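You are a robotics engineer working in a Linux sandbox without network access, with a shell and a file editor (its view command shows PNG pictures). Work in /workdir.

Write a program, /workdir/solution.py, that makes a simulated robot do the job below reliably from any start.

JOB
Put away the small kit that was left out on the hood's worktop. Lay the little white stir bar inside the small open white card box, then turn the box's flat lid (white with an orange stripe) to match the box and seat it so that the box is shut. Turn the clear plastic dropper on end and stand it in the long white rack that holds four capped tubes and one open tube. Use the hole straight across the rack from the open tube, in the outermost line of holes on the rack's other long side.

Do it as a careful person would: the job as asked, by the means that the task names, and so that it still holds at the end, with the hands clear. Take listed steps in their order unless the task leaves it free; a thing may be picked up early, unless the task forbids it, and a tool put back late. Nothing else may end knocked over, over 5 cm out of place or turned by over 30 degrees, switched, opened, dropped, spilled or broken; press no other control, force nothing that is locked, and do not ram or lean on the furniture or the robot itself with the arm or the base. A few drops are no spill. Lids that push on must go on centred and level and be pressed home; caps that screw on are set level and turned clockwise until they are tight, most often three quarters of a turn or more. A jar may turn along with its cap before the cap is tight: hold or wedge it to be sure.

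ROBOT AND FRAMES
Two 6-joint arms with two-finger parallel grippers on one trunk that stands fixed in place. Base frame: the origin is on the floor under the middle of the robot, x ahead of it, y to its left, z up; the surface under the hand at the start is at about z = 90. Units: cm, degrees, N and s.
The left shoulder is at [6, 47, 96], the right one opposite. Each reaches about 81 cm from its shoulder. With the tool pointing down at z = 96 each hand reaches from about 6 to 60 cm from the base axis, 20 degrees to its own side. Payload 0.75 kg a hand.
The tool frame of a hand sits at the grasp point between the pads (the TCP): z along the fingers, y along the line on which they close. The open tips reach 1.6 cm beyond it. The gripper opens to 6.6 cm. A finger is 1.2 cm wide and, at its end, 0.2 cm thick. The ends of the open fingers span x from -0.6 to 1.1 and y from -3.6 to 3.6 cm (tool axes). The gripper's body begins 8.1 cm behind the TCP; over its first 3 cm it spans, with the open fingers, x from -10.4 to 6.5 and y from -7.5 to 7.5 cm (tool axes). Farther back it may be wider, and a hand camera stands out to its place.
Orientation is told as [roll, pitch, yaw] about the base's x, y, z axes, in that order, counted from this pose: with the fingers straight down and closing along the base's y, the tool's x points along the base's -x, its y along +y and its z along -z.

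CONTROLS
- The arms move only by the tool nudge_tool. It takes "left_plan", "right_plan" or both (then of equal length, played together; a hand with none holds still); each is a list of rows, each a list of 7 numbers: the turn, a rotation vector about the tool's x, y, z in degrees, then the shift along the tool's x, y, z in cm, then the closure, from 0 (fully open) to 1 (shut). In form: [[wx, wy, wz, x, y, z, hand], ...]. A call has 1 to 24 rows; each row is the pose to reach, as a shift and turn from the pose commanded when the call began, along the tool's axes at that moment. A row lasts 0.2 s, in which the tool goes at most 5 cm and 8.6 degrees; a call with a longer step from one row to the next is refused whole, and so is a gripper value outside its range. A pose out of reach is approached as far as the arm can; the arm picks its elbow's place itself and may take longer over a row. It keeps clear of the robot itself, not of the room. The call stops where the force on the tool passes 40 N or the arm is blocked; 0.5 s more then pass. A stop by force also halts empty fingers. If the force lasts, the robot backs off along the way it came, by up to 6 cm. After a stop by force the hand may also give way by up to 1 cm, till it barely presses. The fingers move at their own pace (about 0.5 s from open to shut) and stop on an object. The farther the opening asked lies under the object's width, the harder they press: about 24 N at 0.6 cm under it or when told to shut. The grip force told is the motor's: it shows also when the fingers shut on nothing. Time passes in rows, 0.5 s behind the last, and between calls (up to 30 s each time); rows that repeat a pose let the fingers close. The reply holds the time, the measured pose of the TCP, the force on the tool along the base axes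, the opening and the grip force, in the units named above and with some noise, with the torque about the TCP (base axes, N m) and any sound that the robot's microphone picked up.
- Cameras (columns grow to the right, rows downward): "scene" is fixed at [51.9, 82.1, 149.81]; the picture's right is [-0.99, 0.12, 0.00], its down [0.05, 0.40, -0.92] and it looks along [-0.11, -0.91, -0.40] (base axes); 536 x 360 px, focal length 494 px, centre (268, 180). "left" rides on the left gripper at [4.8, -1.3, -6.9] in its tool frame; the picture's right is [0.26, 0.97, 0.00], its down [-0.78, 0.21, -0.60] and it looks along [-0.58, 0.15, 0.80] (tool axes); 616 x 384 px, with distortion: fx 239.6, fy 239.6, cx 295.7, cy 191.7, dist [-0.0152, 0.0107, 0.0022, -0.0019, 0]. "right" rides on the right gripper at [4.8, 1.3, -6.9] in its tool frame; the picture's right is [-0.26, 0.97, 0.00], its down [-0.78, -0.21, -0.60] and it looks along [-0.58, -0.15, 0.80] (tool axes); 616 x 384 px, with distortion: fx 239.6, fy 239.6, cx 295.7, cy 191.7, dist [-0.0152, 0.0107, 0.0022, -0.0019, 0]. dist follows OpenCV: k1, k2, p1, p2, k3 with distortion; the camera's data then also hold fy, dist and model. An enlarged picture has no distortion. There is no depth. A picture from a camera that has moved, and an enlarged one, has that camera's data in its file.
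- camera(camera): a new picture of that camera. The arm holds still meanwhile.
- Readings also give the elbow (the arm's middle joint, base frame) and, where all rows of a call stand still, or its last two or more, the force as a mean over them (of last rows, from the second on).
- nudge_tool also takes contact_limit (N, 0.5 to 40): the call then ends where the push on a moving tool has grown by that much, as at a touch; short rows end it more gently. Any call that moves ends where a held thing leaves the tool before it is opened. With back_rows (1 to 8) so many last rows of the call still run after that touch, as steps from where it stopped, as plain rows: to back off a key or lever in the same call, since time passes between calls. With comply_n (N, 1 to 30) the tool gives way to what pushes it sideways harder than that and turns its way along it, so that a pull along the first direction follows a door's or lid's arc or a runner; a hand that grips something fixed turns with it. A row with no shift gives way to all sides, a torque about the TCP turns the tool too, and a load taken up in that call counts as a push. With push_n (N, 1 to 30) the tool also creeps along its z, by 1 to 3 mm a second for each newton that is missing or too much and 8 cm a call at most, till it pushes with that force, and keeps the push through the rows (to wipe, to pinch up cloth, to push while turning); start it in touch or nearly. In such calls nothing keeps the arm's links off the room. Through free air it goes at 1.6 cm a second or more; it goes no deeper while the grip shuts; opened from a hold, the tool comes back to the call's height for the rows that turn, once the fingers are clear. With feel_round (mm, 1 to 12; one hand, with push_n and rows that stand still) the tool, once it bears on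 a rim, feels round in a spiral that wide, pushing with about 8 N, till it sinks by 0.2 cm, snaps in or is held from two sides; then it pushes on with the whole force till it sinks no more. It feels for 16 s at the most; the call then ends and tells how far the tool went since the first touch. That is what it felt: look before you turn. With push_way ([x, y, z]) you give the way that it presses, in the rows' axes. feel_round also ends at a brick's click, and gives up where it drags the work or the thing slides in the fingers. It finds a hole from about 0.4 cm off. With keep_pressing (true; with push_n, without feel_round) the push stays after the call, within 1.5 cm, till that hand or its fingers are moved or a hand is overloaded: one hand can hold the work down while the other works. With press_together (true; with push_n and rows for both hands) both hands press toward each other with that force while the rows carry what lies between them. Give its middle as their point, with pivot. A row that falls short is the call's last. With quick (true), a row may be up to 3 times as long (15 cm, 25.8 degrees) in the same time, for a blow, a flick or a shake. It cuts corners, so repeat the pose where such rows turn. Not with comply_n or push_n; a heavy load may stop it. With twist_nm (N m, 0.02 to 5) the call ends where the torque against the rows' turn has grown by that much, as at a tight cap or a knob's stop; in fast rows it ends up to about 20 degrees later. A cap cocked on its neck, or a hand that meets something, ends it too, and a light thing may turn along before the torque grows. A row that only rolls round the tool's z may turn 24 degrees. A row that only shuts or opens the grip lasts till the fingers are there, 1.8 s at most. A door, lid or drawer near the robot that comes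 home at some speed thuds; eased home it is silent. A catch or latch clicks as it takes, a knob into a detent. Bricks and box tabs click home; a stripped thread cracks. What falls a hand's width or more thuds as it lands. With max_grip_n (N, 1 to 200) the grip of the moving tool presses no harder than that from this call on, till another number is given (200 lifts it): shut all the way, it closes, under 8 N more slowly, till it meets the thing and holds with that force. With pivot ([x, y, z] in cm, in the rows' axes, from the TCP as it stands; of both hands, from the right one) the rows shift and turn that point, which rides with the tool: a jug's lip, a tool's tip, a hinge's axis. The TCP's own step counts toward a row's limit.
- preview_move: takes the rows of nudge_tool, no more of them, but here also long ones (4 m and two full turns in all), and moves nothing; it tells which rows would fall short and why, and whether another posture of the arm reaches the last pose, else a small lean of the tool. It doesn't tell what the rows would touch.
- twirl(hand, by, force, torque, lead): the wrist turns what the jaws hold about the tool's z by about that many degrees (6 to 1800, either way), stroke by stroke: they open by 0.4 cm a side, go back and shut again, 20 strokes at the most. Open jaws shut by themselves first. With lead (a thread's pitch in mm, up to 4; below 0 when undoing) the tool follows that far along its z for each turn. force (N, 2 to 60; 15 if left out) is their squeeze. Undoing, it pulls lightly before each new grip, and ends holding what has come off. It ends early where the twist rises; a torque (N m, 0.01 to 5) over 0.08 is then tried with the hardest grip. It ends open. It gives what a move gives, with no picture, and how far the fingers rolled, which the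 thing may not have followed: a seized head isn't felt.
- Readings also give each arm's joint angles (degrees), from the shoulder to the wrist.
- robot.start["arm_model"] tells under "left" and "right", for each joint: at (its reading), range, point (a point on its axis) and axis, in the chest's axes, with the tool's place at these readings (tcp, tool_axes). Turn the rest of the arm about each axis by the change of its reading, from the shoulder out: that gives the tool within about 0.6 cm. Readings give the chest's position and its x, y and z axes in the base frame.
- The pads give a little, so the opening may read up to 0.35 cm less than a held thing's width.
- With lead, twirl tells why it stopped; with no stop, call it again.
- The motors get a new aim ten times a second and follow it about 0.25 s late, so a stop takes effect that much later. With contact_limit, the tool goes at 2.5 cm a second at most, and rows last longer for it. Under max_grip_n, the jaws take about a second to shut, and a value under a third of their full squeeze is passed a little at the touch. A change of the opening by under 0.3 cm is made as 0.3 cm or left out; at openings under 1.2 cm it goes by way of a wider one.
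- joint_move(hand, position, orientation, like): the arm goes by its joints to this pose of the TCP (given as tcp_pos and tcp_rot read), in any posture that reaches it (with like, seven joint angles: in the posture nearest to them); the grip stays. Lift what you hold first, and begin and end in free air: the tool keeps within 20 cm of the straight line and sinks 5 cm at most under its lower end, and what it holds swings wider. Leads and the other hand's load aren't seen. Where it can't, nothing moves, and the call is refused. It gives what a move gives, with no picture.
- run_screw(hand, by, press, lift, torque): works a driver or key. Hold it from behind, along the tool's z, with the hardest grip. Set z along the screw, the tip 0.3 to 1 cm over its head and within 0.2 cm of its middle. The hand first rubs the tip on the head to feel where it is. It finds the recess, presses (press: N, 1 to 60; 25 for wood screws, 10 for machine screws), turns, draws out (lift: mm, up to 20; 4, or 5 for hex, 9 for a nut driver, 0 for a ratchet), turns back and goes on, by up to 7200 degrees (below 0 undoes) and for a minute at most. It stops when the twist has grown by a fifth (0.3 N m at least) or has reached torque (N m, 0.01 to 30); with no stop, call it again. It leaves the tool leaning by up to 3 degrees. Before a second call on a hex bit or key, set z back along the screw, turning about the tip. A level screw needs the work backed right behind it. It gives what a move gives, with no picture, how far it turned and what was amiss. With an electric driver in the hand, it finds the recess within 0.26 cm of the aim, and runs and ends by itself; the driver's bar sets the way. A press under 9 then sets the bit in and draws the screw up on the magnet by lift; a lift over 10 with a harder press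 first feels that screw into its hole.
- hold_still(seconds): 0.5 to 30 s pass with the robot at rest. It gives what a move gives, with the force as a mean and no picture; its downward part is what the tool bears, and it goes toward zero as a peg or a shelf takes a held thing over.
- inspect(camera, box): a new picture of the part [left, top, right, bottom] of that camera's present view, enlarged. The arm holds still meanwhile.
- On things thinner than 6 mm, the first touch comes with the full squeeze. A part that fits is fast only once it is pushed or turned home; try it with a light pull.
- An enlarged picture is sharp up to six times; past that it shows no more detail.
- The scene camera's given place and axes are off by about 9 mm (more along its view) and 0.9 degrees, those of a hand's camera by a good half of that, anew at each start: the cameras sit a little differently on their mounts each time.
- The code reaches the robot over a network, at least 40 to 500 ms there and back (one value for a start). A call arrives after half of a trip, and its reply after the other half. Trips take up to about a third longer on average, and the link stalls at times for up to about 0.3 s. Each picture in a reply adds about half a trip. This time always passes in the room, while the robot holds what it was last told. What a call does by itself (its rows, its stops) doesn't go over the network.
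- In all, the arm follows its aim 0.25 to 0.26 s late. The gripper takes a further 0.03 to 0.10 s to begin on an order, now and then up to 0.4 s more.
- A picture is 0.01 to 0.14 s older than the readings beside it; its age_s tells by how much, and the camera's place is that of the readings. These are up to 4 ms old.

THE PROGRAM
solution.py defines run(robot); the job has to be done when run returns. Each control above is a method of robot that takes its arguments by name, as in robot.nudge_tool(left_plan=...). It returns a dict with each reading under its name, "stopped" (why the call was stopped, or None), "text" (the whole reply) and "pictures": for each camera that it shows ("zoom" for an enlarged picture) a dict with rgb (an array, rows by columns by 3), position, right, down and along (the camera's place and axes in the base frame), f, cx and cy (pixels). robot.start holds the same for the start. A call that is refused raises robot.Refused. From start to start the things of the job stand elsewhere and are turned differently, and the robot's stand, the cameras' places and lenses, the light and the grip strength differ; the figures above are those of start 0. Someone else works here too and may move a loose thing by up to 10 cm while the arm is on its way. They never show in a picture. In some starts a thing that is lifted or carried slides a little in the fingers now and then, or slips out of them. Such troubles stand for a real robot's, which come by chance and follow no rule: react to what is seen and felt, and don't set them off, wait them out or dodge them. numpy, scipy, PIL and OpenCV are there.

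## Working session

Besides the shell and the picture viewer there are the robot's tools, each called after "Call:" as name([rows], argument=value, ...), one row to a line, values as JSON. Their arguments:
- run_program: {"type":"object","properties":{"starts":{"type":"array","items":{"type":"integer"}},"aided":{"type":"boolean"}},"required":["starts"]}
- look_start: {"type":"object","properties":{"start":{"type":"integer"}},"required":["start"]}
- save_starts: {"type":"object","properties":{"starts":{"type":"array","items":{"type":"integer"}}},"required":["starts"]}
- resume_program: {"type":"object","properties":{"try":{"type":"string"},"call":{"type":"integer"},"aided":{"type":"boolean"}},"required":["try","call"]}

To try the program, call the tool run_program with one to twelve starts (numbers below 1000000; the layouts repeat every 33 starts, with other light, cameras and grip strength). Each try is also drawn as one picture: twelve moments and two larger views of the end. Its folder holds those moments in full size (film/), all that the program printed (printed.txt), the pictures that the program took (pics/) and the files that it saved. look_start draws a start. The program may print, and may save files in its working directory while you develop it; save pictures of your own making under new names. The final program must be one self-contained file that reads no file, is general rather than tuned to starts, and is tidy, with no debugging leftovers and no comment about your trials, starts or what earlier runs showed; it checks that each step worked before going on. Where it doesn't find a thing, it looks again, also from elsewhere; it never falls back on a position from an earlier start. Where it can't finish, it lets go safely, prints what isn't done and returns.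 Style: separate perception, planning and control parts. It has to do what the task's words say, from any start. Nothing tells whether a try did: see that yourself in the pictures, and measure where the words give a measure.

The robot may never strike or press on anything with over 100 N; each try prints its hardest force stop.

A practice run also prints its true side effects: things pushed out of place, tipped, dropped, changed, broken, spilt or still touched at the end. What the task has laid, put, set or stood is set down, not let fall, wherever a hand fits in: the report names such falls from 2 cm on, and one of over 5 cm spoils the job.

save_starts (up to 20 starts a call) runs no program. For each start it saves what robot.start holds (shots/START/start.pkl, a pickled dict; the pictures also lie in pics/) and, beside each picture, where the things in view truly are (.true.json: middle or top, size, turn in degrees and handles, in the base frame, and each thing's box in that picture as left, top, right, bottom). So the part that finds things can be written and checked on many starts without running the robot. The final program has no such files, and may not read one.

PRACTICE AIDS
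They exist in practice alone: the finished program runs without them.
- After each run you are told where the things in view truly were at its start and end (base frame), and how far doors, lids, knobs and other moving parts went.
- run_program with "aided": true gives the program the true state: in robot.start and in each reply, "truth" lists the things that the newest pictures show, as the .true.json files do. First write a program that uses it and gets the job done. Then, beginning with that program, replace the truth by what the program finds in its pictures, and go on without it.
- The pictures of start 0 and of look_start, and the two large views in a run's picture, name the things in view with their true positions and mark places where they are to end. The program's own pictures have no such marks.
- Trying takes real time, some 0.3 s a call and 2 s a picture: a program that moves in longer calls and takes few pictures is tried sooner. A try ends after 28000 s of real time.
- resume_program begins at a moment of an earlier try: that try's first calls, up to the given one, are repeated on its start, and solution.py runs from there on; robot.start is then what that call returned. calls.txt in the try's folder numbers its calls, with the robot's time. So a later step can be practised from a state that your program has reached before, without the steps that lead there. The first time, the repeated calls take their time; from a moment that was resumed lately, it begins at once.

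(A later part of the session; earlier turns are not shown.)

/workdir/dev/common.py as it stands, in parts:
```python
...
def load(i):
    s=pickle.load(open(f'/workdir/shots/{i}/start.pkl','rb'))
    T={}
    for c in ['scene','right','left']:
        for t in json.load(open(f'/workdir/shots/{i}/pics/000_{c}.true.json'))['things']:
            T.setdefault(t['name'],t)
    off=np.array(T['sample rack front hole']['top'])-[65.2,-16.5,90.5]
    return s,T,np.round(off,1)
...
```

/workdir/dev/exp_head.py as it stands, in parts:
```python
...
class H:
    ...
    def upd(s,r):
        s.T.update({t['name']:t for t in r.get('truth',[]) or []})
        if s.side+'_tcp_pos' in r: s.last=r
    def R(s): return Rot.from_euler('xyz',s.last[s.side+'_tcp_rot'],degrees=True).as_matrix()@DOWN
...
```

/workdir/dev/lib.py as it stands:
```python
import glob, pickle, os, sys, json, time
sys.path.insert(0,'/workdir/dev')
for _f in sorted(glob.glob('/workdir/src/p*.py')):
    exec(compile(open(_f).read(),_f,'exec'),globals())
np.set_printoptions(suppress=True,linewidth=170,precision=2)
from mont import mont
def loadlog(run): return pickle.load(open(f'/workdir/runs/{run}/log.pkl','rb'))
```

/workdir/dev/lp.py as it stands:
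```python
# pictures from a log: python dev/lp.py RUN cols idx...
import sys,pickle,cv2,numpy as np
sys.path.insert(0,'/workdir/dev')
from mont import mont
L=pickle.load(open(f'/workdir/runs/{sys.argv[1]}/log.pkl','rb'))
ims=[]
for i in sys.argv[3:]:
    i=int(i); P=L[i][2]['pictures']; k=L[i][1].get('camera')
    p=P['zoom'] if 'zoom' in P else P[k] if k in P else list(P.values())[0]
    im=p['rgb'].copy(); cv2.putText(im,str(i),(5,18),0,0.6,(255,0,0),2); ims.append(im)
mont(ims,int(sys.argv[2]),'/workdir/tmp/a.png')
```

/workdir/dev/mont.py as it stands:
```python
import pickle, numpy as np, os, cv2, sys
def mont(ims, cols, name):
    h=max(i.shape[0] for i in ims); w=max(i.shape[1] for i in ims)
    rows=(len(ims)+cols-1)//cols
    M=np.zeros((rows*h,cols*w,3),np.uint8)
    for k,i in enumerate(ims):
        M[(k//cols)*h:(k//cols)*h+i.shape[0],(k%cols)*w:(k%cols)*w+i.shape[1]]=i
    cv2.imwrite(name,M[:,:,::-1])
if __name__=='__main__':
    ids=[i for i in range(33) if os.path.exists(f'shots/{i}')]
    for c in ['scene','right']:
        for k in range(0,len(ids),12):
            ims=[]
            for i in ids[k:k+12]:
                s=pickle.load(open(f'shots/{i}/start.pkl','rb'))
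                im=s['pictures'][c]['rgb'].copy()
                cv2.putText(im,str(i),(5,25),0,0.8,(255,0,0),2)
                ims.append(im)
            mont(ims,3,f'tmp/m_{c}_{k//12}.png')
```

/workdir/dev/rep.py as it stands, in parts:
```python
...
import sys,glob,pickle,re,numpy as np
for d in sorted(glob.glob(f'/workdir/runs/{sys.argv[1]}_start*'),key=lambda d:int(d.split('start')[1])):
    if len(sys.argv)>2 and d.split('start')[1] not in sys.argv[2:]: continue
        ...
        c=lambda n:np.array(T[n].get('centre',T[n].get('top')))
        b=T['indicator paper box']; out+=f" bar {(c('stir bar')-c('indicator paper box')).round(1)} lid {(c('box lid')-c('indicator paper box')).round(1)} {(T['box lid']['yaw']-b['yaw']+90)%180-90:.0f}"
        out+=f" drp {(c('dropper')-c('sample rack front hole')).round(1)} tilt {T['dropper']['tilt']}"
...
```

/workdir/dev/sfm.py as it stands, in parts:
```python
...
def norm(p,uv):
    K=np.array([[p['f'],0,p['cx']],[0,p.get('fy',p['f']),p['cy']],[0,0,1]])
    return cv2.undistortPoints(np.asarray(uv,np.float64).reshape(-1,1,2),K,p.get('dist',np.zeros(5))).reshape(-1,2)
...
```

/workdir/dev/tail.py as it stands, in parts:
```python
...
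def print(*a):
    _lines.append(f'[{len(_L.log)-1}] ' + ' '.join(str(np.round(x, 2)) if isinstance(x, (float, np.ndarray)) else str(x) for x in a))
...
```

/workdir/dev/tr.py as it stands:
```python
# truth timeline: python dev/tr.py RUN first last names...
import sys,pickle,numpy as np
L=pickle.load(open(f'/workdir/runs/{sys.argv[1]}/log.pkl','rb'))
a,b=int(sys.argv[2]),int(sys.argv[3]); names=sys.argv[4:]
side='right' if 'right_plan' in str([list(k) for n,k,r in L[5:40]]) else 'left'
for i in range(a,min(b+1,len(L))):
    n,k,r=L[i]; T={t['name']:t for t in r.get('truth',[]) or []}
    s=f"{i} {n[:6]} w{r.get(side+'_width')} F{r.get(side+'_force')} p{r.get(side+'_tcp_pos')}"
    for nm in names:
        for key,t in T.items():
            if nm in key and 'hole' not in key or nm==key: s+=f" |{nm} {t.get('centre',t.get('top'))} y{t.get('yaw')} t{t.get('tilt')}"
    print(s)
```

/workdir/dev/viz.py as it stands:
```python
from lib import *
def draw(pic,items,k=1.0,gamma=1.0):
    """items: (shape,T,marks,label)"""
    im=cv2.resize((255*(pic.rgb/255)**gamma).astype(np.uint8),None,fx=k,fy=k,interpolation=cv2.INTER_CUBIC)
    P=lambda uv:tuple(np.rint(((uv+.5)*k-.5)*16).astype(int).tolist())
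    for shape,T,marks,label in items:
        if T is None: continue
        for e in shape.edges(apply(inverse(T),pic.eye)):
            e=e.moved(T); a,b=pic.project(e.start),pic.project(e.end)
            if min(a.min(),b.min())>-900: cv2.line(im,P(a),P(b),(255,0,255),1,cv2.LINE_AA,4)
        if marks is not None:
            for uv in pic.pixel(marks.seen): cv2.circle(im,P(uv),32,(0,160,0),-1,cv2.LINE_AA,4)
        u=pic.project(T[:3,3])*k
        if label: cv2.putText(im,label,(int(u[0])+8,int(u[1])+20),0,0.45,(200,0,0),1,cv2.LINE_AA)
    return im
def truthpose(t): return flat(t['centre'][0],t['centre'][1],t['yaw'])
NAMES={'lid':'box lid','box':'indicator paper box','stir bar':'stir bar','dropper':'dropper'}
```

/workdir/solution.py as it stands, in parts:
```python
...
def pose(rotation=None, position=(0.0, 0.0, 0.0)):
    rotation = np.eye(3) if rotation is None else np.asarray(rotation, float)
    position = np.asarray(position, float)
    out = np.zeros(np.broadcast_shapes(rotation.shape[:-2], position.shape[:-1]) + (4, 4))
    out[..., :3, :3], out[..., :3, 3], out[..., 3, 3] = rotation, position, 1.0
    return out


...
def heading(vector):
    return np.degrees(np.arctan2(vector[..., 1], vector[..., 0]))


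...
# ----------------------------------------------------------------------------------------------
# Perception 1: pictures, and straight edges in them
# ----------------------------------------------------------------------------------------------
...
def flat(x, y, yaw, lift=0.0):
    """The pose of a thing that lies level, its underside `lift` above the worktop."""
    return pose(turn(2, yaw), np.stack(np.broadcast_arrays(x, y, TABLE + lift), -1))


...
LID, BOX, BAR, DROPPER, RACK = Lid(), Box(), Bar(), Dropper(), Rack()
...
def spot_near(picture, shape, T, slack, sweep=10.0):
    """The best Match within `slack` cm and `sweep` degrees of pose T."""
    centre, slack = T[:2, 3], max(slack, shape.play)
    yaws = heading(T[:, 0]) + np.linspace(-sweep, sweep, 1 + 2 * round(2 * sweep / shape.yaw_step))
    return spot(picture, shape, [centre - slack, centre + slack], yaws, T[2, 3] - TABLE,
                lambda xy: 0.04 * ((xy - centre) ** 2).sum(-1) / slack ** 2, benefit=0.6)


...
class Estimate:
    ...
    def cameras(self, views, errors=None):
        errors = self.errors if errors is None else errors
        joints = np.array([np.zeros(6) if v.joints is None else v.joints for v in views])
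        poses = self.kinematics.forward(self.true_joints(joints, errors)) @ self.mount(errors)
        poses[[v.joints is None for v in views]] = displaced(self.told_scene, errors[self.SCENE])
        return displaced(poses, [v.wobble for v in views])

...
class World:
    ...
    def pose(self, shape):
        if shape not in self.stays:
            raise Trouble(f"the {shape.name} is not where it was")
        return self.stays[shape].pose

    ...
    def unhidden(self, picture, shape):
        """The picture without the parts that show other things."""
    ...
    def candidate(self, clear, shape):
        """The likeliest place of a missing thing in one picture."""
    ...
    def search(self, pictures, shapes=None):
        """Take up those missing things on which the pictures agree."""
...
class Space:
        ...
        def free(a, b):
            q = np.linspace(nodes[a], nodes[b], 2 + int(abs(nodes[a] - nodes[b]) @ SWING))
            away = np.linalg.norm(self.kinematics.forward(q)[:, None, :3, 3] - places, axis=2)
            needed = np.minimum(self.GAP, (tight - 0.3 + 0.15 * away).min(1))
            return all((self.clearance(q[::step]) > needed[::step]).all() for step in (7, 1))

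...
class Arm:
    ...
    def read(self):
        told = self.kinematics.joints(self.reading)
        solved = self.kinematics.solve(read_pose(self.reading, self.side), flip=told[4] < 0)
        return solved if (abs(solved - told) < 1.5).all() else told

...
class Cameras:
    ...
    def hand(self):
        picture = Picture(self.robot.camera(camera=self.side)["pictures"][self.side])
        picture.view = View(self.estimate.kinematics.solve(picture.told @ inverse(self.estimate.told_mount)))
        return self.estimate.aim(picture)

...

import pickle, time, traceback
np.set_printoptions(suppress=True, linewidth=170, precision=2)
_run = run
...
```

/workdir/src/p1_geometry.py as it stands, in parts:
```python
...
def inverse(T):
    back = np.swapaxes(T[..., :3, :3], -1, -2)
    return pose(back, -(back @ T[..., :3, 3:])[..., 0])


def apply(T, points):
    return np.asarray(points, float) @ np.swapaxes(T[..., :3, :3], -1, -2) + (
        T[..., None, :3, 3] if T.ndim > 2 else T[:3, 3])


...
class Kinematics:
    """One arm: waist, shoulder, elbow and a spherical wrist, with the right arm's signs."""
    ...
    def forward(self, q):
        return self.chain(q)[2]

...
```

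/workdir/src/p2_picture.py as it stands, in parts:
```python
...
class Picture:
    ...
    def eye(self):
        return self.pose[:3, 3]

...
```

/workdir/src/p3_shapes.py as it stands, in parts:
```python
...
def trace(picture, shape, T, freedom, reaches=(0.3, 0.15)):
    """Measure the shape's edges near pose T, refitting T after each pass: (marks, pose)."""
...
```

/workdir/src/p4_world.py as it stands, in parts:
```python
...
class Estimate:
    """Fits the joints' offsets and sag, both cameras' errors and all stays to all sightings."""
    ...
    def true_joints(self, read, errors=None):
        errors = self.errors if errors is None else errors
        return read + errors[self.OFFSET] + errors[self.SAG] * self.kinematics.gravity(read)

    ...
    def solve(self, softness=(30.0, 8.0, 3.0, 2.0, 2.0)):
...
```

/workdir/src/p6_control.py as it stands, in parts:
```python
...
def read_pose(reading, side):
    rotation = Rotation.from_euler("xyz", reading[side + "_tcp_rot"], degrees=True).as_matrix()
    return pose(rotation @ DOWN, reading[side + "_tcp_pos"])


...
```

```bash
cd /workdir && sed -n 1,200p runs/018_start3/trace.txt | cut -c1-140 | head -130
```

```text
[1] > fold
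[15]   world.put lid [37.78 -4.28 90.  ] -90.0
[15]   world.put rack [63.31 -9.98 90.  ] -92.0
[15]   world.put box [ 42.83 -10.86  90.  ] 0.0
[15]   world.put dropper [ 39.55 -15.83  90.  ] 2.5
[15]   world.put stir bar [ 41.55 -26.19  90.  ] 165.0
[15] > study rack
[20]   observe rack True missing []
[20] > study rack
[24]   observe rack True missing []
[24] > study dropper
[28]   observe dropper True missing []
[28] > study lid
[31]   observe lid True missing []
[31] > study box
[35]   observe box True missing []
[35] > pick stir bar InBox
[39]   observe stir bar True missing []
[43]   observe stir bar True missing []
[50] touch 0.11 [ 0.03  0.   -0.11 -0.03  0.22  0.07]
[51] width 0.91
[54] > set_down InBox
[58]   observe box True missing []
[62]   observe box True missing []
[66] above [ 0.03  0.01  0.   -0.05  0.17  0.26]
[66] touch 0.0 [ 0.03  0.01  0.   -0.05  0.17  0.26]
[66] > let_go InBox ndarray
[69] > study box
[72]   observe box True missing []
[72] > pick lid OnBox
[76]   observe lid True missing []
[80]   observe lid True missing []
[89] touch 0.06 [-0.15 -0.   -0.06 -0.34  0.2   0.07]
[90] width 4.42
[93] held 6 [ 0.19 -0.03  0.18  0.04 -0.96 -0.52] [0.16 0.2 ]
[93] > set_down OnBox
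[94] Trying again: the lid has left the fingers.
[96]   world.lose lid
[100]   world.put lid [37.89 -5.13 90.  ] -92.0
[100] > pick lid OnBox
[104]   observe lid True missing []
[108]   observe lid True missing []
[118] touch 0.07 [-0.04 -0.03 -0.07 -0.1   0.11 -0.01]
[119] width 4.97
[120]   world.lose lid
[120] Trying again: the fingers missed the lid.
[127]   world.put lid [37.89 -5.28 90.  ] -92.0
[127] > pick lid OnBox
[131]   observe lid True missing []
[135]   observe lid True missing []
[143] touch 0.06 [ 0.03 -0.07 -0.06 -0.12  0.09 -0.21]
[144] width 5.12
[145]   world.lose lid
[145] Trying again: the fingers missed the lid.
[152]   world.put lid [37.92 -5.13 90.  ] -92.0
[152] > pick lid OnBox
[156]   observe lid True missing []
[160]   observe lid True missing []
[169] touch 0.06 [ 0.11 -0.01 -0.06 -0.32  0.11 -0.02]
[170] width 5.12
[171]   world.lose lid
[171] Trying again: the fingers missed the lid.
[180]   world.put lid [37.89 -5.13 90.  ] -95.0
[180] > pick lid OnBox
[184]   observe lid True missing []
[188]   observe lid True missing []
[198] touch 0.08 [-0.13 -0.08 -0.08 -0.48  0.51  0.01]
[199] width 4.16
[202] held 14 [-0.08  0.    0.07 -0.48 -0.64  0.04] [0.6 0.6]
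[202] > set_down OnBox
[204] held 16 [-0.   -0.    0.   -0.37  0.1  -0.03] [0.6 0.6]
[205]   world.put box [ 42.94 -11.11  90.  ] 3.85
[206]   observe box True missing []
[208] held 16 [ 0.    0.   -0.02 -0.37 -0.4  -0.  ] [0.59 0.59]
[210]   observe box True missing []
[212] held 16 [-0.    0.    0.01 -0.18  0.36 -0.04] [0.6 0.6]
[214]   observe box False missing []
[223] above [-0.03  0.06 -0.55  0.02 -0.03  0.02]
[228] touch -0.7 [-0.01  0.1   0.7  -0.1   0.06  0.05]
[228] > press_home ndarray
[230] pressed [-0.14 -0.05  0.08 -0.76  0.81  0.03] 4.11 14.9
[233] held 16 [ 0.01 -0.   -0.76 -0.22  0.44  0.11] [0.31 0.59]
[235] rim 0.016087528
[240] > let_go OnBox ndarray
[242]   world.put lid [ 42.94 -11.19  92.7 ] 3.82
[243] > study lid
[246]   observe lid True missing []
[246] > pick dropper InRack
[251]   observe dropper True missing []
[254]   observe dropper True missing []
[265] touch 0.13 [-0.02 -0.06 -0.13 -0.06  0.36 -0.12]
[266] width 0.7
[269] > set_down InRack
[274]   observe rack False missing []
[274] > study rack
[277]   observe rack True missing []
[280]   observe rack False missing []
[292] above [ 0.07 -0.01 -0.63  0.13  0.04 -0.15]
[295] touch 0.12 [-0.12 -0.1  -0.12  0.02  0.33 -0.25]
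[296] > let_go InRack ndarray
[304] > fold
```

```bash
cd /workdir && cut -c1-140 runs/018_start11/trace.txt | head -80;  python dev/tr.py 018_start11 38 53 "stir bar"
```

```text
[1] > fold
[15]   world.put lid [37.95 -3.49 90.  ] -93.0
[15]   world.put rack [ 62.1  -15.01  90.  ] -92.0
[15]   world.put box [ 44.46 -13.75  90.  ] 95.0
[15]   world.put dropper [ 49.08 -12.75  90.  ] -90.0
[15]   world.put stir bar [ 35.81 -21.7   90.  ] 152.0
[15] > study rack
[18]   observe rack True missing []
[18] > study rack
[22]   observe rack True missing []
[22] > study dropper
[25]   observe dropper True missing []
[25] > study lid
[28]   observe lid True missing []
[28] > study box
[32]   observe box True missing []
[32] > pick stir bar InBox
[36]   observe stir bar True missing []
[40]   observe stir bar True missing []
[50] touch -0.02 [ 0.02 -0.04  0.02 -0.13  0.11 -0.02]
[51] width 1.8
[52]   world.lose stir bar
[52] Trying again: the fingers missed the stir bar.
[57]   world.lose box
[60]   world.put box [42.14 -9.16 90.  ] 95.0
[60]   world.put stir bar [ 35.66 -21.7   90.  ] 156.0
[60] > pick stir bar InBox
[64]   observe stir bar True missing []
[68]   observe stir bar True missing []
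[76] touch -0.01 [-0.1   0.08  0.01 -0.04  0.17 -0.05]
[77] width 1.94
[78]   world.lose stir bar
[78] Trying again: the fingers missed the stir bar.
[84]   world.put stir bar [ 36.2  -21.58  90.  ] 150.0
[84] > pick stir bar InBox
[88]   observe stir bar True missing []
[92]   observe stir bar True missing []
[99] touch -0.0 [-0.03  0.01  0.    0.04  0.18  0.04]
[100] width 1.83
[101]   world.lose stir bar
[101] Trying again: the fingers missed the stir bar.
[108]   world.put stir bar [ 36.38 -21.73  90.  ] 156.0
[108] > pick stir bar InBox
[112]   world.put stir bar [ 35.93 -21.55  90.  ] 150.4
[112]   observe stir bar True missing []
[116]   world.put stir bar [ 35.93 -21.54  90.  ] 150.36
[116]   observe stir bar True missing []
[120]   world.put stir bar [ 36.   -21.41  90.  ] 150.74
[120]   observe stir bar True missing []
[124]   world.put stir bar [ 35.96 -21.47  90.  ] 150.45
[124]   observe stir bar True missing []
[128]   observe stir bar True missing []
[132]   world.put stir bar [ 35.93 -21.48  90.  ] 150.42
[132]   observe stir bar True missing []
[132] Trying again: the stir bar could not be seen from close by.
[134] > pick stir bar InBox
[138]   observe stir bar True missing []
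[142]   world.put stir bar [ 35.93 -21.47  90.  ] 150.47
[142]   observe stir bar True missing []
[146]   world.put stir bar [ 35.92 -21.47  90.  ] 150.46
[146]   observe stir bar True missing []
[150]   observe stir bar True missing []
[154]   observe stir bar True missing []
[167] touch -0.02 [ 0.07 -0.01  0.02 -0.19 -0.04 -0.06]
[168] width 2.03
[169]   world.lose stir bar
[169] Trying again: the fingers missed the stir bar.
[171] Traceback (most recent call last):
  File "solution.py", line 2086, in run
    try: _run(_L)
         ~~~~^^^^
  File "solution.py", line 2046, in run
    job.attempt(step)
    ~~~~~~~~~~~^^^^^^
  File "solution.py", line 2039, in attempt
    raise Trouble("it failed again and again")
<run_path>.Trouble: it failed again and again

38 nudge_ w2.09 F[0.8, 0.9, 6.8] p[36.24, -21.19, 95.09] |stir bar [36.9, -22.0, 90.5] y150.0 t0
39 camera wNone FNone pNone |stir bar [36.9, -22.0, 90.5] y150.0 t0
40 inspec wNone FNone pNone |stir bar [36.9, -22.0, 90.5] y150.0 t0
41 nudge_ w2.09 F[1.4, 2.1, 6.5] p[36.37, -21.1, 93.34] |stir bar [36.9, -22.0, 90.5] y150.0 t0
42 nudge_ w2.09 F[11.8, 10.8, -2.5] p[36.28, -21.0, 93.53] |stir bar [36.9, -22.0, 90.5] y150.0 t0
43 nudge_ w2.09 F[-12.3, -10.1, -2.7] p[36.28, -21.12, 93.24] |stir bar [36.9, -22.0, 90.5] y150.0 t0
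44 nudge_ w2.09 F[8.9, 8.1, -2.0] p[36.35, -21.12, 93.67] |stir bar [36.9, -22.0, 90.5] y150.0 t0
45 nudge_ w2.09 F[-1.8, 1.2, 5.9] p[36.33, -21.17, 93.36] |stir bar [36.9, -22.0, 90.5] y150.0 t0
46 nudge_ w2.09 F[1.9, 1.5, 6.6] p[36.35, -21.16, 92.18] |stir bar [36.9, -22.0, 90.5] y150.0 t0
47 nudge_ w2.09 F[6.7, 5.5, -4.9] p[36.42, -21.11, 92.31] |stir bar [36.9, -22.0, 90.5] y150.0 t0
48 nudge_ w2.09 F[2.3, 0.8, 6.5] p[36.41, -21.12, 91.72] |stir bar [36.9, -22.0, 90.5] y150.0 t0
49 nudge_ w2.12 F[10.1, 9.0, 6.3] p[36.35, -21.12, 91.6] |stir bar [36.9, -22.0, 90.5] y150.0 t0
50 nudge_ w2.09 F[2.0, 1.7, 12.4] p[36.35, -21.12, 91.58] |stir bar [36.9, -22.0, 90.5] y150.0 t0
51 nudge_ w1.8 F[-3.0, -3.0, 10.7] p[36.33, -21.17, 91.57] |stir bar [36.9, -22.0, 90.5] y150.0 t0
52 nudge_ w2.0 F[-3.9, -3.6, 11.7] p[36.32, -21.2, 91.58] |stir bar [36.9, -22.0, 90.5] y150.0 t0
53 nudge_ w2.12 F[1.2, -0.2, -9.0] p[36.36, -21.12, 94.24] |stir bar [36.9, -22.0, 90.5] y150.0 t0
```

```bash
cd /workdir && python - <<'EOF'
import pickle,numpy as np
np.set_printoptions(suppress=True,precision=2,linewidth=170)
N=pickle.load(open('runs/018_start3/notes.pkl','rb'))
for n in N[:8]+N[-8:]:
    print(n['call'],n['errors'][:6],{k:(v[:2,3].round(1).tolist(),round(np.degrees(np.arctan2(v[1,0],v[0,0])))) for k,v in n['stays'].items()})
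L=pickle.load(open('runs/018_start3/log.pkl','rb'))
print([(i,l[0]) for i,l in enumerate(L) if l[0] in('camera','inspect')][:14])
print([(i,l[0]) for i,l in enumerate(L) if l[0] in('camera','inspect')][-14:])
EOF
python dev/lp.py 018_start3 3 15 19 20 23 24 273 276 277 303
```

```text
20 [ 0.2  -0.2  -0.54 -1.44  0.9   0.51] {'lid': ([38.0, -5.3], -90), 'rack': ([63.3, -10.4], -92), 'box': ([42.8, -11.0], 0), 'dropper': ([39.4, -15.9], 3), 'stir bar': ([41.7, -26.0], 163)}
24 [ 0.19 -0.11 -0.59 -1.45  0.87  0.53] {'lid': ([38.0, -5.3], -90), 'rack': ([63.4, -10.4], -92), 'box': ([42.8, -10.9], 0), 'dropper': ([39.4, -15.9], 3), 'stir bar': ([41.6, -25.9], 163)}
28 [ 0.19 -0.07 -0.44 -1.44  0.84  0.56] {'lid': ([38.0, -5.3], -90), 'rack': ([63.3, -10.4], -92), 'box': ([42.8, -10.9], 0), 'dropper': ([39.4, -15.9], 2), 'stir bar': ([41.6, -25.9], 163)}
31 [ 0.2   0.05 -0.58 -1.47  0.91  0.55] {'lid': ([38.1, -5.3], -90), 'rack': ([63.4, -10.4], -92), 'box': ([42.9, -10.9], 0), 'dropper': ([39.4, -15.9], 2), 'stir bar': ([41.7, -25.9], 163)}
35 [ 0.21  0.02 -0.62 -1.48  0.92  0.56] {'lid': ([38.1, -5.3], -90), 'rack': ([63.4, -10.4], -92), 'box': ([42.9, -10.9], 0), 'dropper': ([39.4, -15.8], 2), 'stir bar': ([41.7, -25.9], 163)}
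39 [ 0.2  -0.05 -0.3  -1.46  0.86  0.55] {'lid': ([38.1, -5.3], -90), 'rack': ([63.4, -10.4], -92), 'box': ([42.9, -10.9], 0), 'dropper': ([39.4, -15.9], 2), 'stir bar': ([41.7, -25.9], 163)}
43 [ 0.2  -0.15 -0.21 -1.45  0.83  0.53] {'lid': ([38.0, -5.3], -90), 'rack': ([63.4, -10.4], -92), 'box': ([42.9, -11.0], 0), 'dropper': ([39.4, -15.9], 2), 'stir bar': ([41.7, -25.9], 163)}
54 [ 0.2  -0.15 -0.21 -1.45  0.83  0.53] {'lid': ([38.0, -5.3], -90), 'rack': ([63.4, -10.4], -92), 'box': ([42.9, -11.0], 0), 'dropper': ([39.4, -15.9], 2)}
251 [ 0.21  0.15 -0.41 -1.48  0.83  0.47] {'rack': ([63.4, -10.3], -92), 'dropper': ([39.5, -15.8], 2), 'box': ([42.9, -11.2], 4), 'lid': ([42.9, -11.2], 4)}
254 [ 0.21  0.12 -0.35 -1.48  0.82  0.46] {'rack': ([63.4, -10.3], -92), 'dropper': ([39.5, -15.8], 2), 'box': ([42.9, -11.2], 4), 'lid': ([42.9, -11.2], 4)}
269 [ 0.21  0.12 -0.35 -1.48  0.82  0.46] {'rack': ([63.4, -10.3], -92), 'box': ([42.9, -11.2], 4), 'lid': ([42.9, -11.2], 4)}
272 [ 0.21  0.12 -0.35 -1.48  0.82  0.46] {'rack': ([63.4, -10.3], -92), 'box': ([42.9, -11.2], 4), 'lid': ([42.9, -11.2], 4)}
274 [ 0.21  0.12 -0.35 -1.48  0.82  0.46] {'rack': ([63.4, -10.3], -92), 'box': ([42.9, -11.2], 4), 'lid': ([42.9, -11.2], 4)}
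277 [ 0.21  0.12 -0.4  -1.48  0.82  0.44] {'rack': ([63.4, -10.3], -92), 'box': ([42.9, -11.2], 4), 'lid': ([42.9, -11.2], 4)}
279 [ 0.21  0.12 -0.4  -1.48  0.82  0.44] {'rack': ([63.4, -10.3], -92), 'box': ([42.9, -11.2], 4), 'lid': ([42.9, -11.2], 4)}
280 [ 0.21  0.12 -0.4  -1.48  0.82  0.44] {'rack': ([63.4, -10.3], -92), 'box': ([42.9, -11.2], 4), 'lid': ([42.9, -11.2], 4)}
[(5, 'camera'), (7, 'camera'), (10, 'camera'), (12, 'camera'), (15, 'camera'), (19, 'camera'), (20, 'inspect'), (23, 'camera'), (24, 'inspect'), (27, 'camera'), (28, 'inspect'), (30, 'camera'), (31, 'inspect'), (34, 'camera')]
[(251, 'camera'), (254, 'camera'), (267, 'camera'), (269, 'camera'), (272, 'camera'), (273, 'camera'), (274, 'inspect'), (276, 'camera'), (277, 'inspect'), (279, 'camera'), (280, 'camera'), (300, 'camera'), (303, 'camera'), (304, 'inspect')]
```

View /workdir/tmp/a.png

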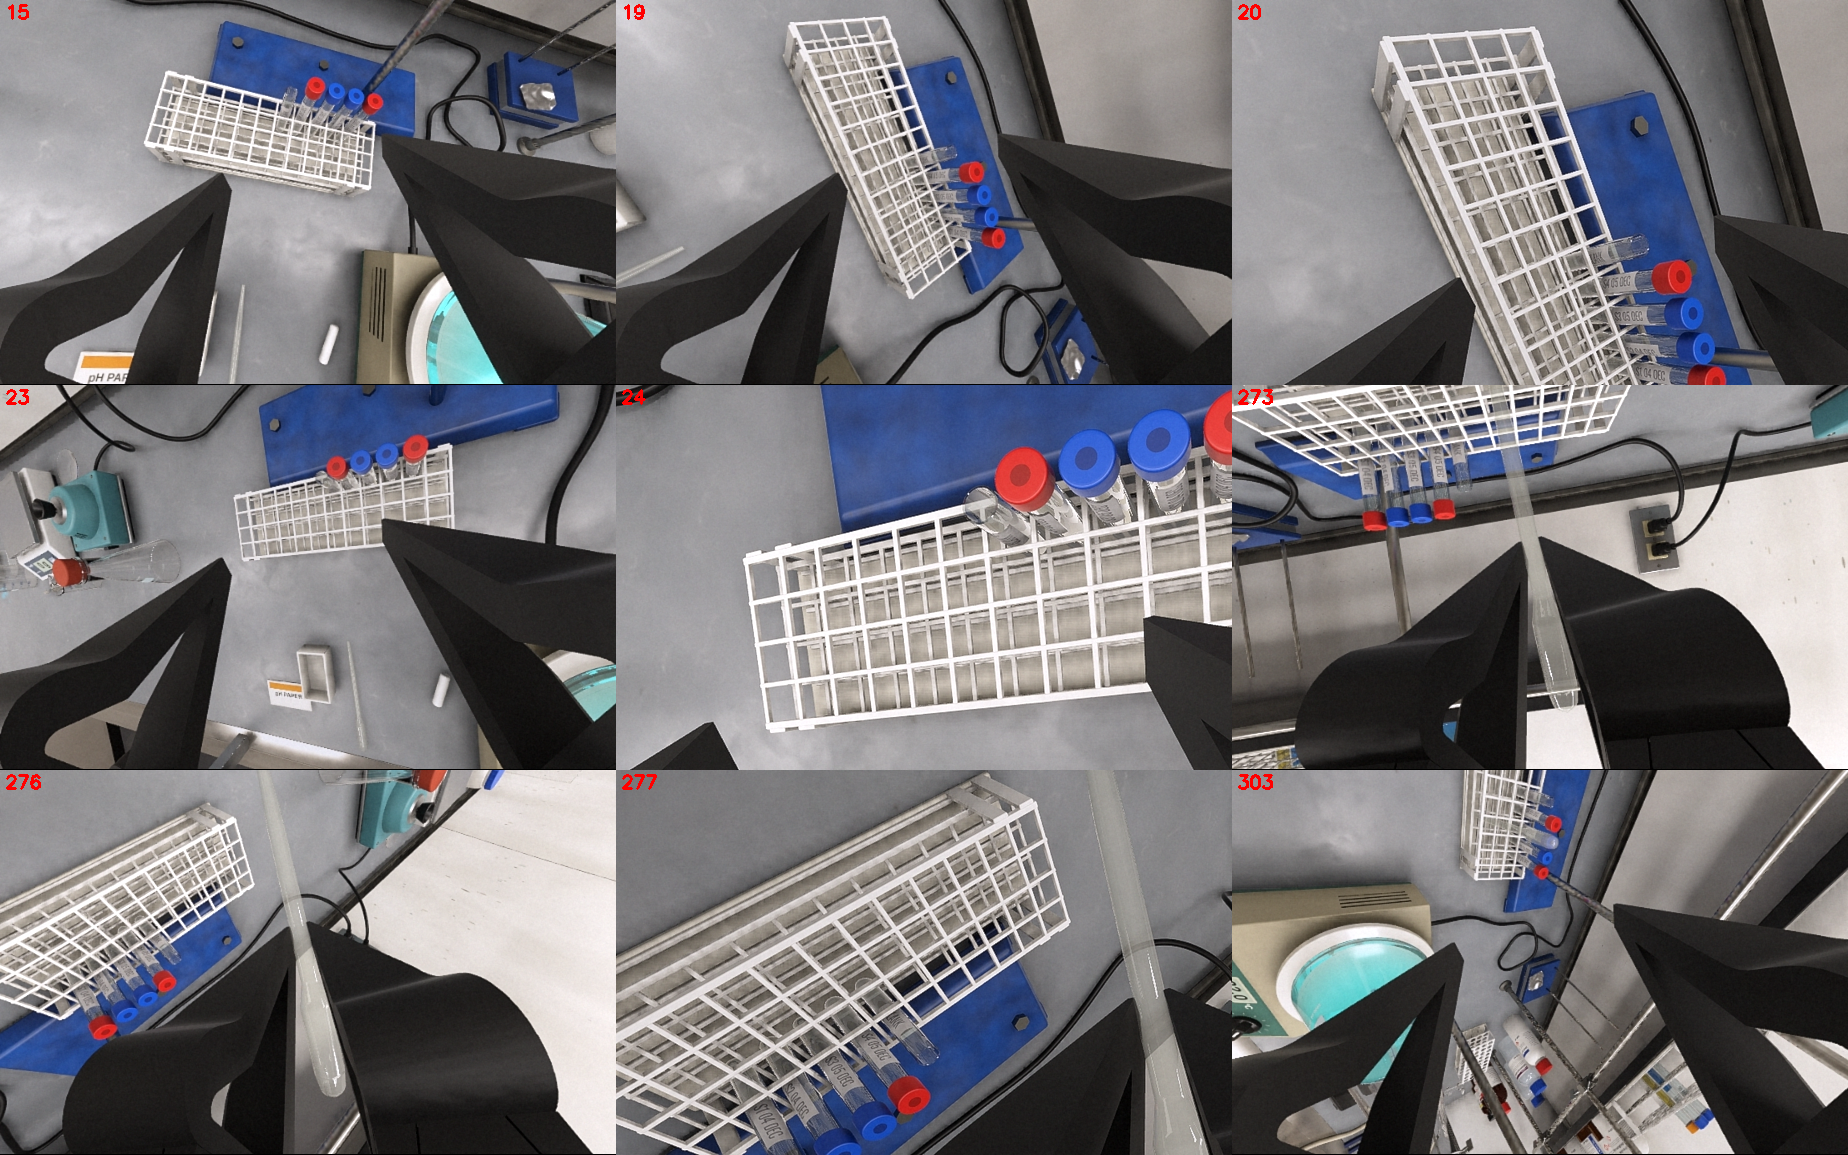

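```bash
cd /workdir && cat > dev/replay.py <<'EOF'
# replay logged replies through the current (or the run's own) code, stopping at a call
import pickle, numpy as np
class Stop(Exception): pass
class Fake:
    class Refused(Exception): pass
    def __init__(s,L,stop): s.L=L; s.i=0; s.stop=stop; s.start=L[0][2]
    def __getattr__(s,n):
        def f(**k):
            if s.i+1>s.stop or s.i+1>=len(s.L): raise Stop('end')
            if s.L[s.i+1][0]!=n: raise Stop(f'diverged at {s.i+1}: {n} vs {s.L[s.i+1][0]}')
            s.i+=1; return s.L[s.i][2]
        return f
def replay(G,run,stop,own=False):
    """returns (job, log, frames) ; G: globals holding the code"""
    import sys
    L=pickle.load(open(f'/workdir/runs/{run}/log.pkl','rb'))
    if own:
        src=open(f'/workdir/runs/{run}/solution.py').read().split('\nimport pickle, time')[0]
        G=dict(__name__='own'); exec(compile(src,'own','exec'),G)
    pr=G.get('print'); G['print']=lambda *a:None
    jobs=[]; init=G['Job'].__init__
    def new(self,*a): jobs.append(self); init(self,*a)
    G['Job'].__init__=new; frames={}
    try: G['run'](Fake(L,stop))
    except Stop as e:
        if str(e)!='end': print(e)
        tb=sys.exc_info()[2]
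        while tb: frames[tb.tb_frame.f_code.co_name]=tb.tb_frame.f_locals; tb=tb.tb_next
    finally:
        G['Job'].__init__=init; G.pop('print')
    return jobs[0],L,frames,G
EOF
cat > dev/t17.py <<'EOF'
from viz import *
from replay import replay
job,L,fr,_=replay(globals(),'018_start3',14)
w=job.world; pics=fr['scan']['pictures']
job.robot.stop=15; pics.append(job.cameras.hand())
w.search(pics,[LID]); 
ims=[]
for p in pics:
    c=w.unhidden(p,RACK); T=w.candidate(c,RACK); m=spot_near(c,RACK,T,1.0); m2=spot_near(c,RACK,flat(63.2,-15.7,-92),2.0)
    print(T[:2,3],heading(T[:,0]),m.seen,m.score,'true',m2.pose[:2,3],m2.seen,m2.score)
    ims.append((draw(p,[(RACK,T,None,'')])*(0.5+0.5*c.free[...,None])).astype(np.uint8))
mont(ims,3,'/workdir/tmp/a.png')
EOF
cd dev && python t17.py
```

```text
[ 63.03 -15.33] -91.99999999999999 0.45 0.726966 true [ 63.  -15.3] 0.45 0.7369475
[63.03 -9.75] -91.99999999999999 0.75 0.58231735 true [ 62.85 -15.45] 0.2 0.71188504
[61.41 -7.95] 180.0 0.45 0.37194726 true [ 63.15 -15.75] 0.0 0.0
[63.21 -9.93] -91.99999999999999 1.0 0.6029116 true [ 63.   -15.75] 0.45 0.70305985
[ 63.21 -15.69] -91.99999999999999 1.0 0.7414192 true [ 63.15 -15.6 ] 1.0 0.74458325
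```

View /workdir/tmp/a.png

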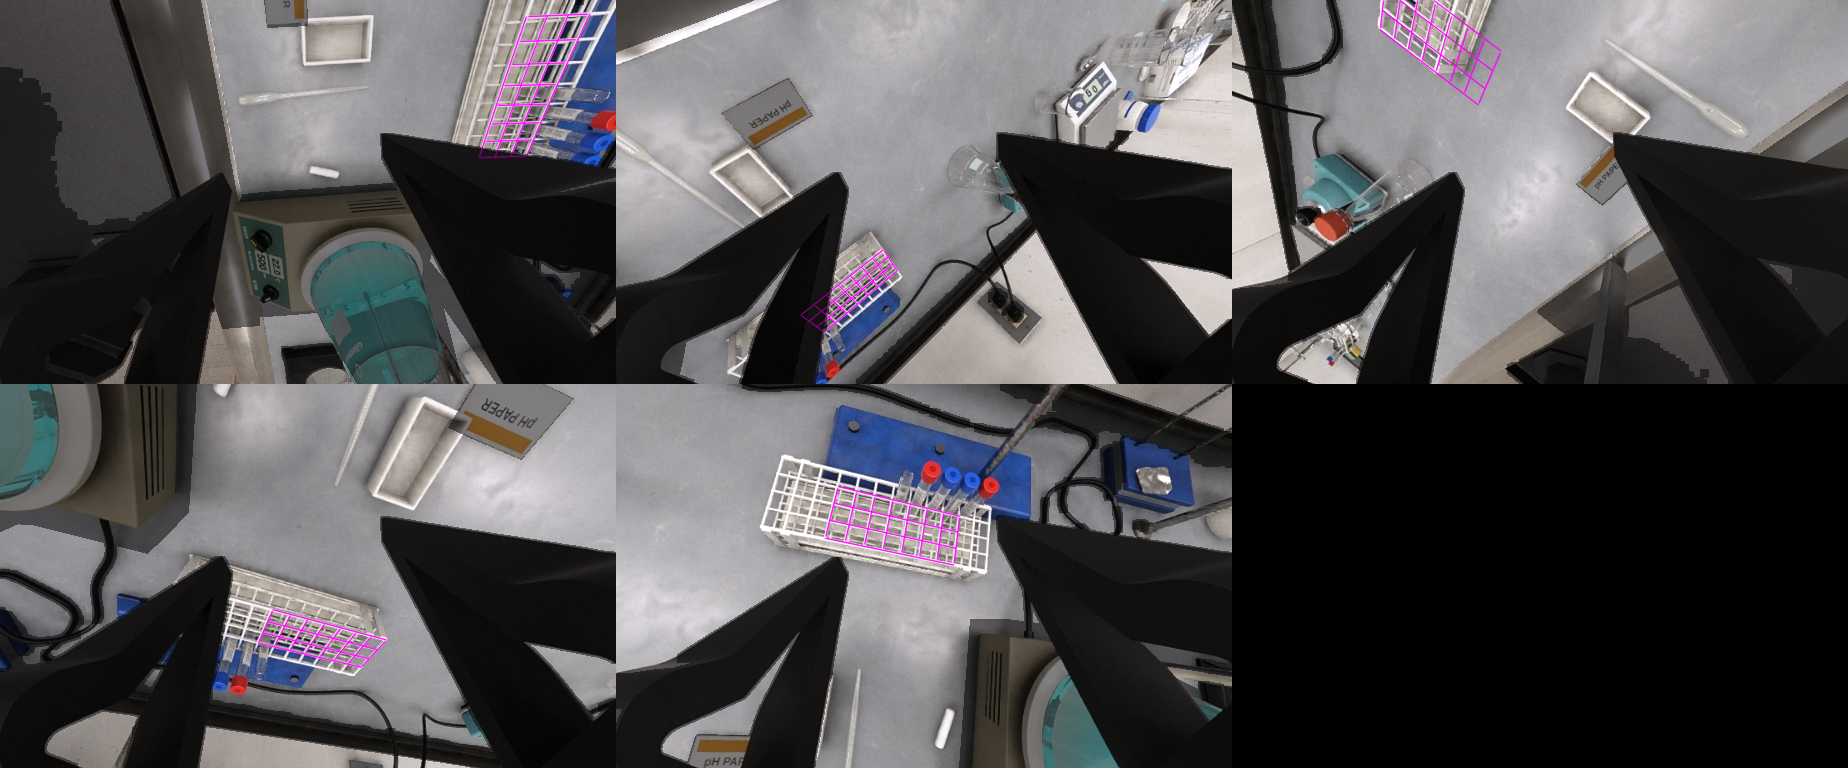

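```bash
cd /workdir && cat > dev/hand.py <<'EOF'
# true in-hand motion of loads: python dev/hand.py RUNNO [starts]
from lib import *
import re
NM={'lid':'box lid','box':'indicator paper box','stir bar':'stir bar','dropper':'dropper'}
for d in sorted(glob.glob(f'/workdir/runs/{sys.argv[1]}_start*'),key=lambda d:int(d.split('start')[1])):
    if len(sys.argv)>2 and d.split('start')[1] not in sys.argv[2:]: continue
    L=pickle.load(open(d+'/log.pkl','rb')); N=pickle.load(open(d+'/notes.pkl','rb')); side=N[0]['side']
    tr=open(d+'/trace.txt').read().split('\n'); kin=Kinematics(L[0][2],side); est=Estimate(kin,np.eye(4),np.eye(4)); est.errors=N[-1]['errors']
    ev=[(int(l[1:l.index(']')]),l.split('] ',1)[1]) for l in tr if l.startswith('[')]
    name=None
    for j,(i,t) in enumerate(ev):
        if t.startswith('> pick'): name=[k for k in NM if t[7:].startswith(k)][0]
        if t.startswith('width'):
            end=next((a for a,b in ev[j+1:] if b.startswith(('> let_go','> press','Trying','> pick'))),len(L)-1)
            rows=[];T={}
            for k in range(0,end+1):
                n,_,r=L[k]; T.update({x['name']:x for x in r.get('truth',[]) or []})
                if k<i or side+'_tcp_pos' not in r or NM[name] not in {x['name'] for x in r.get('truth',[]) or []}: continue
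                q=kin.solve(read_pose(r,side)); tool=kin.forward(est.true_joints(q))
                rows.append((k,apply(inverse(tool),T[NM[name]]['centre']),r[side+'_width']))
            if not rows: continue
            out=f"{d.split('/')[-1]} {name} [{i}-{end}] {rows[0][1].round(1)} w{rows[0][2]}"
            last=rows[0]
            for r in rows[1:]:
                if np.linalg.norm(r[1]-last[1])>0.25 or abs(r[2]-last[2])>0.15: out+=f" ->{r[0]} {(r[1]-last[1]).round(1)} w{r[2]}"; last=r
            print(out)
EOF
cd dev; python hand.py 018; python hand.py 015
```

```text
018_start0 stir bar [58-73] [-0.1 -0.1  1.1] w1.13 ->60 [-0.  -0.1  0.1] w0.89 ->62 [ 0.2  0.4 -0.1] w0.89
018_start0 lid [95-99] [0.1 0.  1.6] w4.15 ->99 [-0.5  1.1  4.2] w3.02
018_start0 lid [125-144] [ 0.6 -0.   1.6] w4.42 ->127 [ 0.1 -0.1  0.1] w4.15 ->129 [-0.5  0.6 -0.1] w4.15 ->130 [-0.3 -0.1 -0. ] w4.15
018_start0 dropper [194-208] [-1.2  0.1  1.8] w0.67
018_start0 dropper [226-250] [-0.9  0.   0.4] w0.7 ->230 [0.3 0.4 0.3] w0.67
018_start2 stir bar [48-64] [0.4 0.1 1.4] w0.88
018_start2 lid [91-114] [0.4 0.2 1.3] w4.15 ->113 [-0.1 -0.2 -0.1] w4.2
018_start2 dropper [150-179] [-0.8 -0.1  0.4] w0.62 ->155 [ 0.1  0.2 -0.1] w0.62
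018_start3 stir bar [51-66] [ 0.2 -0.3  1.4] w0.91 ->59 [0.  0.  0.2] w0.91
018_start3 lid [90-94] [0.1 0.  1.8] w4.42 ->92 [0.5 0.3 2.3] w2.6 ->94 [ 4.5 13.3  8.1] w0.0
018_start3 lid [119-120] [0.  0.2 1.6] w4.97 ->120 [-0.  -0.1  0. ] w5.38
018_start3 lid [144-145] [0.5 0.  1.6] w5.12 ->145 [-0.  0.  0.] w5.38
018_start3 lid [170-171] [-0.  -0.   1.6] w5.12 ->171 [0.  0.1 0. ] w5.43
018_start3 lid [199-228] [ 0.5 -0.1  1.6] w4.16 ->203 [-0.3  0.4  0. ] w4.16 ->227 [ 0.1  0.2 -0.6] w4.19
018_start3 dropper [266-296] [ 1.  -0.4  1.7] w0.7 ->270 [-0.2  0.5  0.1] w0.7 ->271 [ 0.5  0.2 -0.1] w0.7 ->275 [ 0.  -0.1  0.3] w0.7 ->281 [-0.   0.2 -0.2] w0.7
018_start5 stir bar [48-69] [ 0.6 -0.   1.3] w0.88 ->52 [-0.3 -0.2  0. ] w0.88
018_start5 lid [98-117] [1.4 0.1 1.3] w4.16
018_start5 dropper [151-183] [-0.9  0.2  0.9] w0.6 ->155 [ 0.1 -0.4 -0.2] w0.6
018_start7 stir bar [49-65] [-0.4  0.4  1.5] w0.91 ->53 [ 0.1 -0.7 -0. ] w0.9
018_start7 lid [88-112] [-0.2 -0.3  1.7] w4.18 ->111 [ 0.   0.  -0.4] w4.18
018_start7 dropper [148-178] [-0.2  0.2  0.9] w0.62 ->152 [-0.6  0.4  0. ] w0.62 ->153 [-0.3  0.  -0. ] w0.62
018_start9 stir bar [57-77] [0.5 0.5 1.3] w0.9 ->61 [ 0.4 -0.7  0. ] w0.87
018_start9 lid [100-119] [0.8 0.3 1.5] w4.15 ->104 [ 0.1 -0.5 -0. ] w4.15
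018_start9 dropper [157-171] [2.6 0.4 0.6] w0.65 ->161 [-0.1 -0.8  0.1] w0.65 ->162 [-0.6 -0.1  0.2] w0.65
018_start9 dropper [188-218] [-1.2 -0.4  0.6] w0.62 ->192 [ 0.5 -0.2 -0.3] w0.62 ->193 [ 0.2  0.1 -0.2] w0.62
018_start10 box [55-68] [ 0.5 -2.7  1.9] w0.24
018_start10 stir bar [90-110] [0.9 0.6 1.2] w0.92 ->94 [-0.2 -1.2  0.2] w0.9 ->95 [-0.4 -0.2  0. ] w0.9
018_start10 lid [136-155] [ 0.9 -0.8  1.5] w4.14 ->140 [-0.3  0.1  0.2] w4.14
018_start10 dropper [190-227] [1.9 0.8 2. ] w0.7 ->194 [-0.3 -1.1  0.3] w0.7 ->195 [ 0.4 -0.3  0. ] w0.7
018_start11 stir bar [51-52] [ 1.5 -0.1  1.1] w1.8 ->52 [-0. -0.  0.] w2.0
018_start11 stir bar [77-78] [ 1.3 -0.1  1.1] w1.94
018_start11 stir bar [100-101] [ 1.3 -0.   1.1] w1.83 ->101 [-0.   0.1 -0. ] w2.09
018_start11 stir bar [168-169] [-0.7  0.   1.4] w2.03
018_start16 stir bar [53-69] [-0.   0.2  1.1] w0.88 ->57 [-0.1 -0.4  0.1] w0.88
018_start16 lid [91-110] [ 0.5 -0.2  1.5] w4.16
018_start16 dropper [144-171] [-0.   0.3  1. ] w0.64 ->148 [-0.1 -0.3  0.2] w0.64 ->159 [ 0.2 -0.1 -0. ] w0.64
018_start25 box [47-58] [-0.7  2.7  1.7] w0.22
018_start25 stir bar [86-104] [ 1.2 -0.3  1.1] w0.9 ->90 [ 0.  -0.5  0.3] w0.9
018_start25 lid [127-128] [ 1.2 -0.7  1.5] w4.8 ->128 [-0.   0.1 -0. ] w5.36
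018_start25 lid [154-175] [-0.6  0.7  1.4] w4.15
018_start25 dropper [211-212] [-1.4 -0.7  0.5] w1.43 ->212 [ 0.  -0.2  0. ] w1.74
018_start25 dropper [234-262] [-1.5 -0.7  0.5] w0.9 ->236 [ 0.  -0.1  0. ] w0.65 ->238 [ 0.5 -0.5  0.8] w0.65 ->243 [ 0.2  0.1 -0.2] w0.65
015_start4 stir bar [60-80] [0.2 0.1 1.5] w0.88 ->63 [ 0.  -0.3 -0. ] w0.88 ->76 [ 0.2 -0.   0.8] w1.27 ->77 [ 0.5 -0.2  3.4] w1.27 ->78 [-3.3  9.1  7.5] w1.27
015_start4 lid [99-134] [ 1.  -0.2  1.4] w4.15 ->130 [ 0.1 -0.   0.1] w5.36 ->131 [ 1.5 -0.   2.9] w5.36 ->132 [-0.8 -7.5  3.1] w5.36
015_start4 dropper [155-171] [ 0.9 -0.2  1. ] w0.68 ->170 [0.  0.1 0. ] w1.66 ->171 [ 1.9 -0.   2.8] w1.68
015_start4 dropper [186-202] [-0.8 -0.3  0.8] w0.62 ->189 [0.  0.2 0.2] w0.62
015_start14 stir bar [58-82] [0.7 0.2 1.4] w0.94 ->61 [-0.  -0.5  0.1] w0.94 ->78 [-0.1 -0.   0.6] w1.33 ->79 [-0.4  0.   3.4] w1.33 ->80 [ 3.5 -8.2  1.3] w1.33
015_start14 lid [98-135] [0.6 0.4 1.7] w4.16 ->101 [-0.3 -0.1  0.2] w4.16 ->131 [ 0.   0.1 -0.1] w5.36 ->132 [ 2.1 -0.   2.9] w5.36 ->133 [-2.7 -1.4  3.4] w5.36
015_start14 dropper [155-202] [ 2.2 -0.3  2. ] w0.68 ->158 [ 0.5  0.3 -0.2] w0.68 ->159 [-0.2  0.2 -0.1] w0.68 ->187 [ 1.3 -0.1 -1.4] w2.46 ->188 [ 0.2 -0.   5. ] w2.46 ->189 [-0. -0.  0.] w6.57 ->190 [-10.9  -0.1  14.2] w6.57 ->193 [12.7  2.9  1.8] w6.57 ->194 [-4.2 -8.8 -0.6] w6.57 ->197 [ 0.3  7.3 -0.1] w6.57 ->198 [-0.5 -0.1  0. ] w6.57 ->201 [-30.9 -49.5  -1.9] w6.57 ->202 [-0.7 -2.3 -2.2] w6.57
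015_start16 stir bar [52-73] [0.  0.2 1.1] w0.88 ->55 [-0.1 -0.4  0. ] w0.88 ->69 [0. 0. 1.] w1.28 ->70 [-0.3  0.   3.3] w1.28 ->71 [ 2.5 -7.5  3.1] w1.28
015_start16 lid [89-112] [ 0.4 -0.2  1.5] w4.16 ->96 [-0.2  0.   0.2] w4.16
015_start16 dropper [172-191] [-0.7  0.2  0.6] w0.64 ->175 [-0.1 -0.2  0.2] w0.64 ->180 [ 0.2 -0.2  0.1] w0.64
015_start25 box [51-70] [-0.6  2.4  1.7] w0.25 ->64 [-0.1  0.1 -0.1] w1.24 ->65 [-0.7 -0.   3.2] w1.24 ->66 [ 3.6 -7.6  1.8] w1.24 ->67 [-1.9 14.2  1.1] w1.24
015_start25 stir bar [90-111] [ 1.3 -0.1  1.1] w0.99 ->93 [-0.1 -0.5 -0. ] w0.96 ->107 [0.3 0.2 1.1] w1.36 ->108 [ 0.8 -0.   3.2] w1.36 ->109 [-0.6  8.6  2.7] w1.36
015_start25 lid [128-152] [ 1.3 -0.5  1.4] w4.19 ->149 [ 0.1 -0.2 -0.2] w4.19
```

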